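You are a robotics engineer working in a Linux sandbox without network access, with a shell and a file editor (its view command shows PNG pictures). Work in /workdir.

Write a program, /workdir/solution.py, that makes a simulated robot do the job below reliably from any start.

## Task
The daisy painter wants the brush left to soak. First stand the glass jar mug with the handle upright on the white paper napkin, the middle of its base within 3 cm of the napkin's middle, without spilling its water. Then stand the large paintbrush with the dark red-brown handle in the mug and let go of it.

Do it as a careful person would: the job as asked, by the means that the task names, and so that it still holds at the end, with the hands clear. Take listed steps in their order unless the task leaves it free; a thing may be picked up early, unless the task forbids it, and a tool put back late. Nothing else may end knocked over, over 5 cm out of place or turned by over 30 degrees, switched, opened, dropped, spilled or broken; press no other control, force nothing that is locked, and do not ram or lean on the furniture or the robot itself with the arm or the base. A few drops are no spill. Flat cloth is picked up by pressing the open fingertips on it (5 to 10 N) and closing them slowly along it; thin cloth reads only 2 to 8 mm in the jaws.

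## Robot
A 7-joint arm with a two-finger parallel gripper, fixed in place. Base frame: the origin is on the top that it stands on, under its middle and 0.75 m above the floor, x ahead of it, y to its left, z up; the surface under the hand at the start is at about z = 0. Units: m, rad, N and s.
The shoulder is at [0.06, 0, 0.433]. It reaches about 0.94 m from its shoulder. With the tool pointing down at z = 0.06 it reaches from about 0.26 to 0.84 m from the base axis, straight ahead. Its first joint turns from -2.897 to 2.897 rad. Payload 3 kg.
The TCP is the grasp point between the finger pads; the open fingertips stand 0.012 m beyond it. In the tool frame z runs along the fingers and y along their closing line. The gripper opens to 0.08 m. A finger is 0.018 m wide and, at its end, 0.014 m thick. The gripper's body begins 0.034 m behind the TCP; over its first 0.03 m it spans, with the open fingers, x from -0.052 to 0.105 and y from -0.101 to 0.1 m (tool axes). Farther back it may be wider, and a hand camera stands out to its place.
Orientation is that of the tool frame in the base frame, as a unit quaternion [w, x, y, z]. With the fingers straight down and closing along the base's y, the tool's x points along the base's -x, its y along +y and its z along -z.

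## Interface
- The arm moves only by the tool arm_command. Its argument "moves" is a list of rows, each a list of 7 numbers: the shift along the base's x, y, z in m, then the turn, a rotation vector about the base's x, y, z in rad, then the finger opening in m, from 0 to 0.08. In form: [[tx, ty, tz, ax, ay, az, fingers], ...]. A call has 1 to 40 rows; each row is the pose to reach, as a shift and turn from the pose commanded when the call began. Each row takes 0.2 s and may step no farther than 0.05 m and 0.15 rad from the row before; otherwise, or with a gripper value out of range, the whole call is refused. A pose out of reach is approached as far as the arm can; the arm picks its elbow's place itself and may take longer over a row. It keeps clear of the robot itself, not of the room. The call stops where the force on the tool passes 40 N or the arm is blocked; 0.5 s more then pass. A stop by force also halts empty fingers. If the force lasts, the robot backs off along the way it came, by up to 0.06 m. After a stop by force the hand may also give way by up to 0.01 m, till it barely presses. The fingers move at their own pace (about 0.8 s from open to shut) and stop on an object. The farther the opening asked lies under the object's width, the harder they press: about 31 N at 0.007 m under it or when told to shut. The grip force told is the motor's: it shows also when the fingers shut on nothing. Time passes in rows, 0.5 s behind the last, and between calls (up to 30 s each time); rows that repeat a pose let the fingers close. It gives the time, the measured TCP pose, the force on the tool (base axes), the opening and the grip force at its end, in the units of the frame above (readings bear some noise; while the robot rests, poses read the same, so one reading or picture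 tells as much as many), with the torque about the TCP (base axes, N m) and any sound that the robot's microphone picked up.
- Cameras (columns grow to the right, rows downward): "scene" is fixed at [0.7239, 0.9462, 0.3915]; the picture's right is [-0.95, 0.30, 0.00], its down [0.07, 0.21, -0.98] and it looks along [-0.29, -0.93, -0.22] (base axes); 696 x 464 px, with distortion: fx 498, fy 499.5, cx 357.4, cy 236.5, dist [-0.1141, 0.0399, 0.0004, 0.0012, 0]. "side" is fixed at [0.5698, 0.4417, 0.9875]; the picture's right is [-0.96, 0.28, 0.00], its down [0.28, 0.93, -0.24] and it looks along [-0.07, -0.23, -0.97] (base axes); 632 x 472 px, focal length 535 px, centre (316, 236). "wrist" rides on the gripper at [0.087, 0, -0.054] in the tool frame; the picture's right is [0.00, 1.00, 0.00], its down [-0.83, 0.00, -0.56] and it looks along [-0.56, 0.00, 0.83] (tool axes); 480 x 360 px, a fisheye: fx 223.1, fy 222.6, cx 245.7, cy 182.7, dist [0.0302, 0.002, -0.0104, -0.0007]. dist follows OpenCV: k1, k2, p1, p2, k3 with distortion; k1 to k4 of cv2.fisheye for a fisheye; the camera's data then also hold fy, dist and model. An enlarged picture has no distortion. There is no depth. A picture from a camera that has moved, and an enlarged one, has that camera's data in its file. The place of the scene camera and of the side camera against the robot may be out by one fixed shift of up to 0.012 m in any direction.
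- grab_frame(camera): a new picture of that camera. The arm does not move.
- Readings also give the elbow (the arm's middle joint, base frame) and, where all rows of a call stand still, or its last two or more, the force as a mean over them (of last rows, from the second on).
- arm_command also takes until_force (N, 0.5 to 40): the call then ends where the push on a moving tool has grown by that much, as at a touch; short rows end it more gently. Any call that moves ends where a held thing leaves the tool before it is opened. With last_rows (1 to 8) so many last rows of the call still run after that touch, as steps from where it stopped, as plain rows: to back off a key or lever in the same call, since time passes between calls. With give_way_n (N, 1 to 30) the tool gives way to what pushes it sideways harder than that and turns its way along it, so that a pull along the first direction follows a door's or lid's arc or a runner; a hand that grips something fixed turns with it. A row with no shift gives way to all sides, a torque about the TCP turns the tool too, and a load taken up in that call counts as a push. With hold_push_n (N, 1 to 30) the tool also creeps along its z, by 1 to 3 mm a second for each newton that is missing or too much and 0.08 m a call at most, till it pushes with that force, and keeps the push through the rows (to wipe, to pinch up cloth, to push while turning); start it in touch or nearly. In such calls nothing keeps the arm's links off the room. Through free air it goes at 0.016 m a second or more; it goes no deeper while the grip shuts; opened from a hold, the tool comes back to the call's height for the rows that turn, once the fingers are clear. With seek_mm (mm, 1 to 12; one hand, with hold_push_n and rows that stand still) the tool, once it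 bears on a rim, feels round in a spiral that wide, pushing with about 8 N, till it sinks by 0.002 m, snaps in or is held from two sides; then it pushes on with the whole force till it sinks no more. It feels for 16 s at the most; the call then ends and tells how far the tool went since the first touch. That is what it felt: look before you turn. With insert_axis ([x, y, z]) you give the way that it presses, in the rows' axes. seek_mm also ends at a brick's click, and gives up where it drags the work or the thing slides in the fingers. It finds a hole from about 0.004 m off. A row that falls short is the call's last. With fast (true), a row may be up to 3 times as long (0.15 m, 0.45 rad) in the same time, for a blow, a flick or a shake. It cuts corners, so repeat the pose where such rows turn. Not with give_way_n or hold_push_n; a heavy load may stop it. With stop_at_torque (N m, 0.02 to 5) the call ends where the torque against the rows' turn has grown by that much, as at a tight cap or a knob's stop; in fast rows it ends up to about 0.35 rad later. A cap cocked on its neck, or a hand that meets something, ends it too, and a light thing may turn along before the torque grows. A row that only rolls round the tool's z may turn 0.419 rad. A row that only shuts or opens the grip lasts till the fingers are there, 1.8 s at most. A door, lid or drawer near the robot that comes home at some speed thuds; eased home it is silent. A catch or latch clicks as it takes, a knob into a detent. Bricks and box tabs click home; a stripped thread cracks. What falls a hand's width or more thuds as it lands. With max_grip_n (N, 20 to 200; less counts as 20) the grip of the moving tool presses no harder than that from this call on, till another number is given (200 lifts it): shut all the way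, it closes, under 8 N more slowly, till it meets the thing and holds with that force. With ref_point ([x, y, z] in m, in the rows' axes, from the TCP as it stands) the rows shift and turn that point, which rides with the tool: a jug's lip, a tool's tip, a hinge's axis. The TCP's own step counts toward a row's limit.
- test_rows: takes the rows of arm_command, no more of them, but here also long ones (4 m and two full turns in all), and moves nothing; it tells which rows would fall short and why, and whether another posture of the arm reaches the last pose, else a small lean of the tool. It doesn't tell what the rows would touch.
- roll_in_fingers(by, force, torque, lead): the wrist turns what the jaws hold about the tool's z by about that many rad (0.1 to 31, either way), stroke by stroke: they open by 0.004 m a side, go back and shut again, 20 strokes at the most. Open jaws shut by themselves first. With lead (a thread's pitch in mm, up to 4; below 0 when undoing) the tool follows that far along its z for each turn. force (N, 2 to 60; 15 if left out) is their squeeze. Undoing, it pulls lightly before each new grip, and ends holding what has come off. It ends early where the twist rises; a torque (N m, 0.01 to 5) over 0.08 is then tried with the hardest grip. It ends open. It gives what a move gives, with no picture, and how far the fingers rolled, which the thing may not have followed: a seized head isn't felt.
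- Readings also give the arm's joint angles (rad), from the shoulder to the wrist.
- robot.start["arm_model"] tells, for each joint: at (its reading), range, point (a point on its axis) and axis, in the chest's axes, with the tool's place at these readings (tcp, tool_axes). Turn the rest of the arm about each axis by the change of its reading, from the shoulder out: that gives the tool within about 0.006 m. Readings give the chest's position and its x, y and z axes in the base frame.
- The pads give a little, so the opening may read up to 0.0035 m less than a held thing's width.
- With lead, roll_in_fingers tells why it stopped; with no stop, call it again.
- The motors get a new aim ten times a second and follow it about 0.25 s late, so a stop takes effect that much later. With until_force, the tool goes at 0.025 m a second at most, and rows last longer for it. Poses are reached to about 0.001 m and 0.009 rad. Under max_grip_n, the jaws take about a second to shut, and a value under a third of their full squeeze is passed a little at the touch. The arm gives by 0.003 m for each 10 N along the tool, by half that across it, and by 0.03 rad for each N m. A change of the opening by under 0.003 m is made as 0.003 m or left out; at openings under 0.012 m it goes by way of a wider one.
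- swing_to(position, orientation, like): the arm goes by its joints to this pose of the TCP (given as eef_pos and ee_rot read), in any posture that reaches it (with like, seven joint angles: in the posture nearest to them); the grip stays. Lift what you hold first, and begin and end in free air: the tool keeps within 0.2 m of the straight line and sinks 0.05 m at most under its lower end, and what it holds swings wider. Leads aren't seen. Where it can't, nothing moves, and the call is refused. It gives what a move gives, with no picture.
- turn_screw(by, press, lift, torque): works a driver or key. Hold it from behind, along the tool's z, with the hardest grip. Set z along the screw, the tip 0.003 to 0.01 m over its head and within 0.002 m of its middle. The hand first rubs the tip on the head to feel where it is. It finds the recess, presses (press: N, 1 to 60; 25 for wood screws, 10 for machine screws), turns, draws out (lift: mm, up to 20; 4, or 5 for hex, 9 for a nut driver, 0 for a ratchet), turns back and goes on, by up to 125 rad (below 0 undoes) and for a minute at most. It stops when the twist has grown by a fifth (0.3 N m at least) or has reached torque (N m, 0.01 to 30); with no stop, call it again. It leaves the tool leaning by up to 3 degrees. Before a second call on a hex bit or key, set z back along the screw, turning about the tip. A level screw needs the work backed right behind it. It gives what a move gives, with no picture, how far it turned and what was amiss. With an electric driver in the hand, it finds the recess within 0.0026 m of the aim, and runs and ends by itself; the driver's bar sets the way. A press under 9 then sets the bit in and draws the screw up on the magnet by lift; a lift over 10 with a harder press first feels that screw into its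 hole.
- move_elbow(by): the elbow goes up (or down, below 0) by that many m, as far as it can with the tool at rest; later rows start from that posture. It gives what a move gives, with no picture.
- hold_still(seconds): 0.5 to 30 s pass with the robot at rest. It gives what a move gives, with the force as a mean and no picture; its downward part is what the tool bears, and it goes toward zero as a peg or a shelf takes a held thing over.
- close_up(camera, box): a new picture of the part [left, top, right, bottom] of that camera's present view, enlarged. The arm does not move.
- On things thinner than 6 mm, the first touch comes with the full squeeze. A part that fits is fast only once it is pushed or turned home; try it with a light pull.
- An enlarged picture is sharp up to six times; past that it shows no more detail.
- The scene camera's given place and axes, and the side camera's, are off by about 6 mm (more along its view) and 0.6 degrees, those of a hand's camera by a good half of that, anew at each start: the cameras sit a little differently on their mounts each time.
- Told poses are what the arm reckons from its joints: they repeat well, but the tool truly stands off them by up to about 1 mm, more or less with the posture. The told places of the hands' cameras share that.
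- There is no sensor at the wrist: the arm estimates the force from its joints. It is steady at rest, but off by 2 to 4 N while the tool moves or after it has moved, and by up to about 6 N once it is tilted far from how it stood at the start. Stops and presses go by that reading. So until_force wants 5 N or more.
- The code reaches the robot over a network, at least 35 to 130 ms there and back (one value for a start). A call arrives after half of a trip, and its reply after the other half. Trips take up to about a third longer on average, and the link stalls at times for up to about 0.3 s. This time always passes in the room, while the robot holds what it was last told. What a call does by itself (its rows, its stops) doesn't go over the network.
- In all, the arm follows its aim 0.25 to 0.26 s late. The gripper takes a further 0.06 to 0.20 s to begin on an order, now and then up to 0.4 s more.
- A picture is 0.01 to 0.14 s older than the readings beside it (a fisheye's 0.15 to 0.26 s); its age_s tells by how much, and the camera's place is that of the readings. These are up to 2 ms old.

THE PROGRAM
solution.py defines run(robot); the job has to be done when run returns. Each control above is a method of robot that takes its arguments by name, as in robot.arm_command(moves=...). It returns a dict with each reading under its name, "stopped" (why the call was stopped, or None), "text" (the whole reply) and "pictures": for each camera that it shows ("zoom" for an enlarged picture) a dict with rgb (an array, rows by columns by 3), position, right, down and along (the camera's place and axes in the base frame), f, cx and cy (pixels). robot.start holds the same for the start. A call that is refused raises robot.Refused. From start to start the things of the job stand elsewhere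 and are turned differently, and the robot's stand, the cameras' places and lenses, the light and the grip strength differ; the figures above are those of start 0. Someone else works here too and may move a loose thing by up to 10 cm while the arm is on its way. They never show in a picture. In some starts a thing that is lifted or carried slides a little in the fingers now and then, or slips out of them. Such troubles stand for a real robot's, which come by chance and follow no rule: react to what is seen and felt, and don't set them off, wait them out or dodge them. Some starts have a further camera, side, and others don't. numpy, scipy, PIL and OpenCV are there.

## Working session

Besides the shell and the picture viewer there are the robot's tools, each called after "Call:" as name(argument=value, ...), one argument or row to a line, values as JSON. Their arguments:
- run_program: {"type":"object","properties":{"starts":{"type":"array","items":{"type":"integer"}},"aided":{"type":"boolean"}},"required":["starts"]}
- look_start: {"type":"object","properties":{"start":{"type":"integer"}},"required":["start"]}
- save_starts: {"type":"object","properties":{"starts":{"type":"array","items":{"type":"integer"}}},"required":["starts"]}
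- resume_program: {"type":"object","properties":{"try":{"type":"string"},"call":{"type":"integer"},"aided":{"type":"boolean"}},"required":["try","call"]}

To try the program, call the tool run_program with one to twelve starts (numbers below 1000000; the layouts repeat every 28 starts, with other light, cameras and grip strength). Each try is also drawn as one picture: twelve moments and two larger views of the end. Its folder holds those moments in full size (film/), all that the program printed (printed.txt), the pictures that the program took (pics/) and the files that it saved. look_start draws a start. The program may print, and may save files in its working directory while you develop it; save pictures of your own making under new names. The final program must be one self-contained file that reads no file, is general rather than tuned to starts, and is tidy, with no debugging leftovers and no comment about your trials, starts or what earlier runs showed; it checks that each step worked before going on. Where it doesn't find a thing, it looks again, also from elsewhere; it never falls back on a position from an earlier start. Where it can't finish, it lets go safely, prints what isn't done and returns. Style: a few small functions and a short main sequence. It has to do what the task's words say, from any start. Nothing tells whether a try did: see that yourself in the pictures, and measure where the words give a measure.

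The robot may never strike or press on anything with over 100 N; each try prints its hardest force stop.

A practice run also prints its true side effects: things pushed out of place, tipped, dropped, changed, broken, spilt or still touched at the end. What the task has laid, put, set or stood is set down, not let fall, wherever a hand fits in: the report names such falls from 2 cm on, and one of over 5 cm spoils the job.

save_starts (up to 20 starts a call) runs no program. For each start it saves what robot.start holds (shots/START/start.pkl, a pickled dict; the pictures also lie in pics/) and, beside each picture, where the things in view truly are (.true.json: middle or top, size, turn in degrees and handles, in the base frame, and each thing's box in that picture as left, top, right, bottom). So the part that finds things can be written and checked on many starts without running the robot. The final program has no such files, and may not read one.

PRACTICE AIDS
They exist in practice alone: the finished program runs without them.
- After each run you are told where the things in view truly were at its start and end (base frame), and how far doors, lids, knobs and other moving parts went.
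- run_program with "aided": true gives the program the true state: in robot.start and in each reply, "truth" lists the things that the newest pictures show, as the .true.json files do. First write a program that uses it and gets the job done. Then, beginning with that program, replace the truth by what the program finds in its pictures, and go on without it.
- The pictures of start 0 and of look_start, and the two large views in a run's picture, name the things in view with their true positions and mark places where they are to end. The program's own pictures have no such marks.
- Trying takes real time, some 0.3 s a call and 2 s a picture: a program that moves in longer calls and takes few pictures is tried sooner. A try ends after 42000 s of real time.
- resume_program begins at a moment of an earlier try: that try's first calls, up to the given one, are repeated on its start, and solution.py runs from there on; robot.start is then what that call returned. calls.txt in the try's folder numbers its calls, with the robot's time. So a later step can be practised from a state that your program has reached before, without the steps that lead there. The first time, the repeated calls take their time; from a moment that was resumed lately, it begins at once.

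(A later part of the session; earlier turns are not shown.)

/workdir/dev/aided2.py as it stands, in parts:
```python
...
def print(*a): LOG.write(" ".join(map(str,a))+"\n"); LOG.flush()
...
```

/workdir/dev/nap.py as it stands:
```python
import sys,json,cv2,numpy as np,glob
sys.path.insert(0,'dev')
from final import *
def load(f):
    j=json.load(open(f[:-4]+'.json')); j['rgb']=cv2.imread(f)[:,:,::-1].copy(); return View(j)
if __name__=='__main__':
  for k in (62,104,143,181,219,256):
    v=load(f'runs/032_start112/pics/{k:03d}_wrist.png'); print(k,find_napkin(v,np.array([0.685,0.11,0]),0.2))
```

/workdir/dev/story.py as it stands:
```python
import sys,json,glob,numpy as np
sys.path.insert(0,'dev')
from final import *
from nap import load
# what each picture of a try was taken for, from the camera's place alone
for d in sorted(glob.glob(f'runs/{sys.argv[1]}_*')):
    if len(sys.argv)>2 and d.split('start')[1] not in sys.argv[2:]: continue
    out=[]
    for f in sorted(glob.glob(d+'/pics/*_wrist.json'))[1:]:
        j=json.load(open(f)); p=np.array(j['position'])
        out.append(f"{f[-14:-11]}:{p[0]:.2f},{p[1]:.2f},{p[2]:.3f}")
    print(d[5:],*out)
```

```bash
cd /workdir && cat runs/047_*/printed.txt | wc -c; python3 dev/story.py 047 140 142 144 146; python3 - <<'E'
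import numpy as np,cv2,glob
# mug middle, yaw, napkin middle as reported at the end of each try (the reported mug middle includes the handle: 16.5 mm off the base's middle)
R={124:(.36,.404,0,.339,.404),125:(.602,.101,-136,.612,.112),126:(.67,.102,-135,.682,.113),127:(.407,.405,0,.389,.404),128:(.599,.029,-137,.612,.041),129:(.409,.405,0,.389,.404),130:(.602,.028,-135,.611,.041),131:(.672,.099,-135,.683,.111),132:(.6,.099,-134,.612,.111),133:(.672,.098,-134,.683,.112),134:(.672,.096,-135,.682,.111),135:(.674,.102,-136,.683,.112),
136:(.602,.098,-135,.612,.111),137:(.67,.098,-135,.682,.112),138:(.602,.025,-130,.611,.04),139:(.669,.099,-135,.683,.112),140:(.673,.097,-129,.682,.112),141:(.602,.028,-136,.611,.041),142:(.459,.407,0,.439,.404),143:(.674,.098,-135,.682,.111),144:(.456,.403,0,.438,.404),145:(.602,.098,-135,.612,.112),146:(.458,.405,0,.439,.404),148:(.037,.611,45,.024,.596)}
print(max(np.hypot(x-.0165*np.cos(np.radians(a))-u,y-.0165*np.sin(np.radians(a))-v) for x,y,a,u,v in R.values()))
ims=[]
for d in sorted(glob.glob('runs/045_*')+glob.glob('runs/047_*')):
    im=cv2.imread(sorted(glob.glob(d+'/pics/*_wrist.png'))[-1])[20:200,130:350].copy()
    cv2.putText(im,d[-3:],(4,16),0,0.55,(0,255,255),2); ims.append(im)
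cv2.imwrite('dev/v.png',np.vstack([np.hstack(ims[i:i+6]) for i in range(0,24,6)]))
E
cmp solution.py dev/final_045.py && grep -nE "open\(|pickle|truth|import " solution.py
```

```text
0
047_start140 004:0.40,0.27,0.520 008:0.69,0.11,0.370 011:0.48,-0.00,0.520 014:0.40,0.27,0.520 017:0.58,0.48,0.370 021:0.50,0.46,0.208 026:0.50,0.46,0.163 027:0.50,0.46,0.163 035:0.69,0.11,0.370 037:0.58,0.48,0.369 041:0.50,0.45,0.208 046:0.50,0.45,0.163 047:0.50,0.45,0.163 049:0.50,0.45,0.184 057:0.69,0.11,0.370 059:0.60,0.41,0.370 063:0.52,0.41,0.207 068:0.52,0.41,0.163 069:0.52,0.41,0.163 071:0.52,0.41,0.185 074:0.53,0.36,0.185 076:0.54,0.31,0.185 078:0.55,0.26,0.185 079:0.55,0.26,0.185 082:0.57,0.20,0.189 084:0.59,0.14,0.189 094:0.69,0.11,0.370 097:0.48,-0.00,0.520 101:0.40,0.13,0.369 106:0.29,0.03,0.095 118:0.40,0.14,0.370 122:0.31,0.09,0.094 133:0.68,0.03,0.452 134:0.68,0.03,0.452 136:0.66,0.13,0.395 147:0.55,0.09,0.420
047_start142 004:0.48,0.00,0.520 008:0.44,0.40,0.369 011:0.40,0.27,0.519 015:0.38,0.06,0.370 019:0.30,0.08,0.208 024:0.30,0.08,0.163 025:0.30,0.08,0.163 027:0.30,0.08,0.184 030:0.31,0.14,0.185 032:0.32,0.19,0.185 035:0.33,0.24,0.185 036:0.33,0.24,0.185 038:0.34,0.30,0.189 041:0.35,0.36,0.189 052:0.44,0.41,0.370 055:0.40,0.27,0.520 059:0.63,0.18,0.370 064:0.78,0.18,0.094 077:0.63,0.18,0.369 082:0.72,0.15,0.095 089:0.45,0.41,0.369 091:0.63,0.16,0.370 094:0.67,0.11,0.370 099:0.77,0.11,0.094 110:0.48,0.33,0.452 111:0.48,0.33,0.452 113:0.43,0.41,0.401 124:0.36,0.33,0.420
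047_start144 004:0.40,0.27,0.520 007:0.44,0.40,0.370 011:0.40,0.27,0.520 013:0.17,0.45,0.520 016:0.48,-0.00,0.520 019:0.61,0.04,0.370 023:0.53,0.00,0.208 028:0.53,0.00,0.162 029:0.53,0.00,0.162 032:0.53,0.00,0.184 034:0.50,0.05,0.185 037:0.48,0.10,0.185 039:0.46,0.15,0.185 041:0.43,0.20,0.185 043:0.43,0.20,0.185 045:0.41,0.26,0.189 048:0.38,0.31,0.189 059:0.44,0.41,0.370 062:0.40,0.27,0.520 066:0.62,0.18,0.370 071:0.78,0.18,0.095 084:0.62,0.18,0.369 089:0.72,0.15,0.095 096:0.44,0.40,0.370 098:0.63,0.15,0.370 101:0.56,0.11,0.370 106:0.66,0.10,0.095 115:0.35,0.32,0.420 118:0.40,0.36,0.420 121:0.44,0.40,0.370 123:0.56,0.11,0.371 128:0.67,0.11,0.094 138:0.48,0.33,0.452 139:0.48,0.33,0.452 142:0.42,0.40,0.399 152:0.35,0.32,0.421
047_start146 004:0.17,0.45,0.519 007:0.44,0.41,0.369 011:0.40,0.27,0.519 015:0.47,0.10,0.369 019:0.38,0.10,0.207 024:0.38,0.10,0.163 025:0.38,0.10,0.163 028:0.38,0.10,0.185 030:0.38,0.16,0.185 033:0.37,0.22,0.185 034:0.37,0.22,0.185 036:0.37,0.28,0.189 039:0.36,0.34,0.188 050:0.44,0.41,0.370 053:0.40,0.27,0.519 057:0.63,0.18,0.369 062:0.78,0.18,0.095 075:0.62,0.18,0.370 080:0.72,0.15,0.095 087:0.44,0.40,0.370 089:0.62,0.16,0.370 092:0.55,0.13,0.370 097:0.65,0.12,0.095 108:0.48,0.33,0.452 109:0.48,0.33,0.452 111:0.42,0.41,0.400 122:0.35,0.32,0.420
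0.0046097722286464115
5:import cv2
6:import numpy as np
7:from scipy.spatial.transform import Rotation
```

View /workdir/dev/v.png

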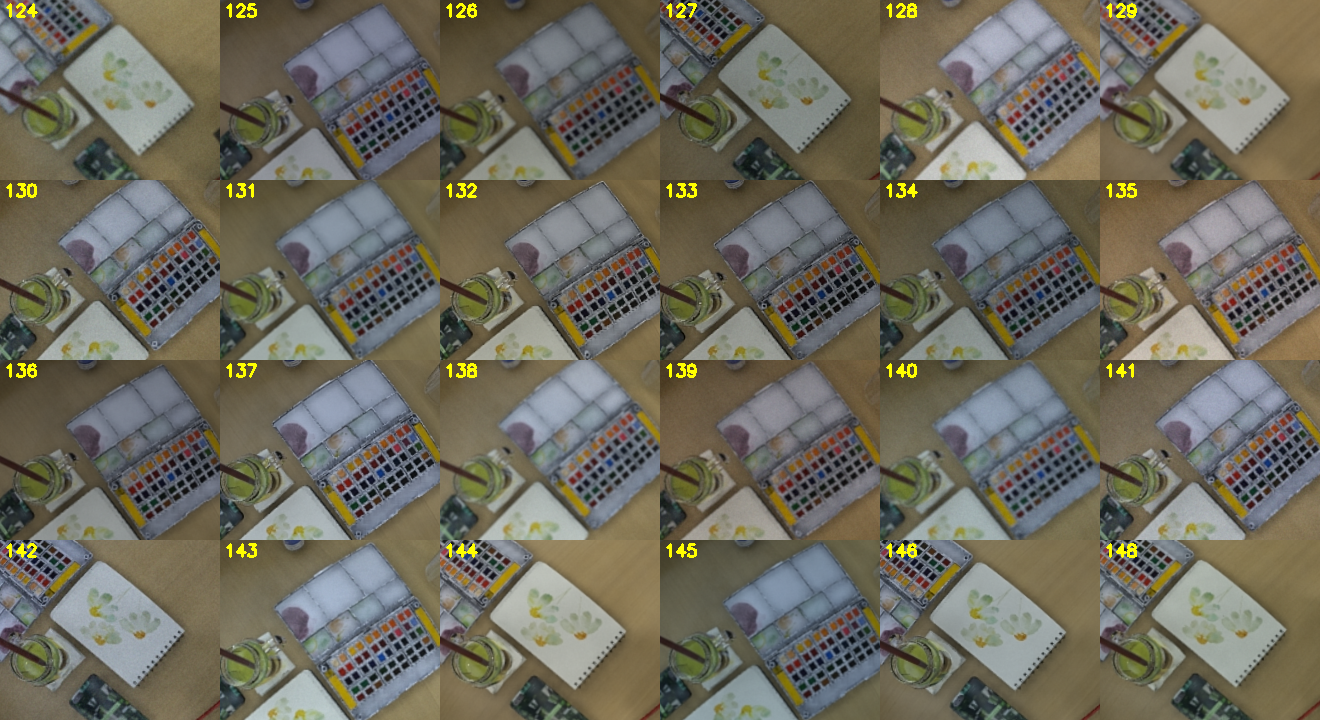

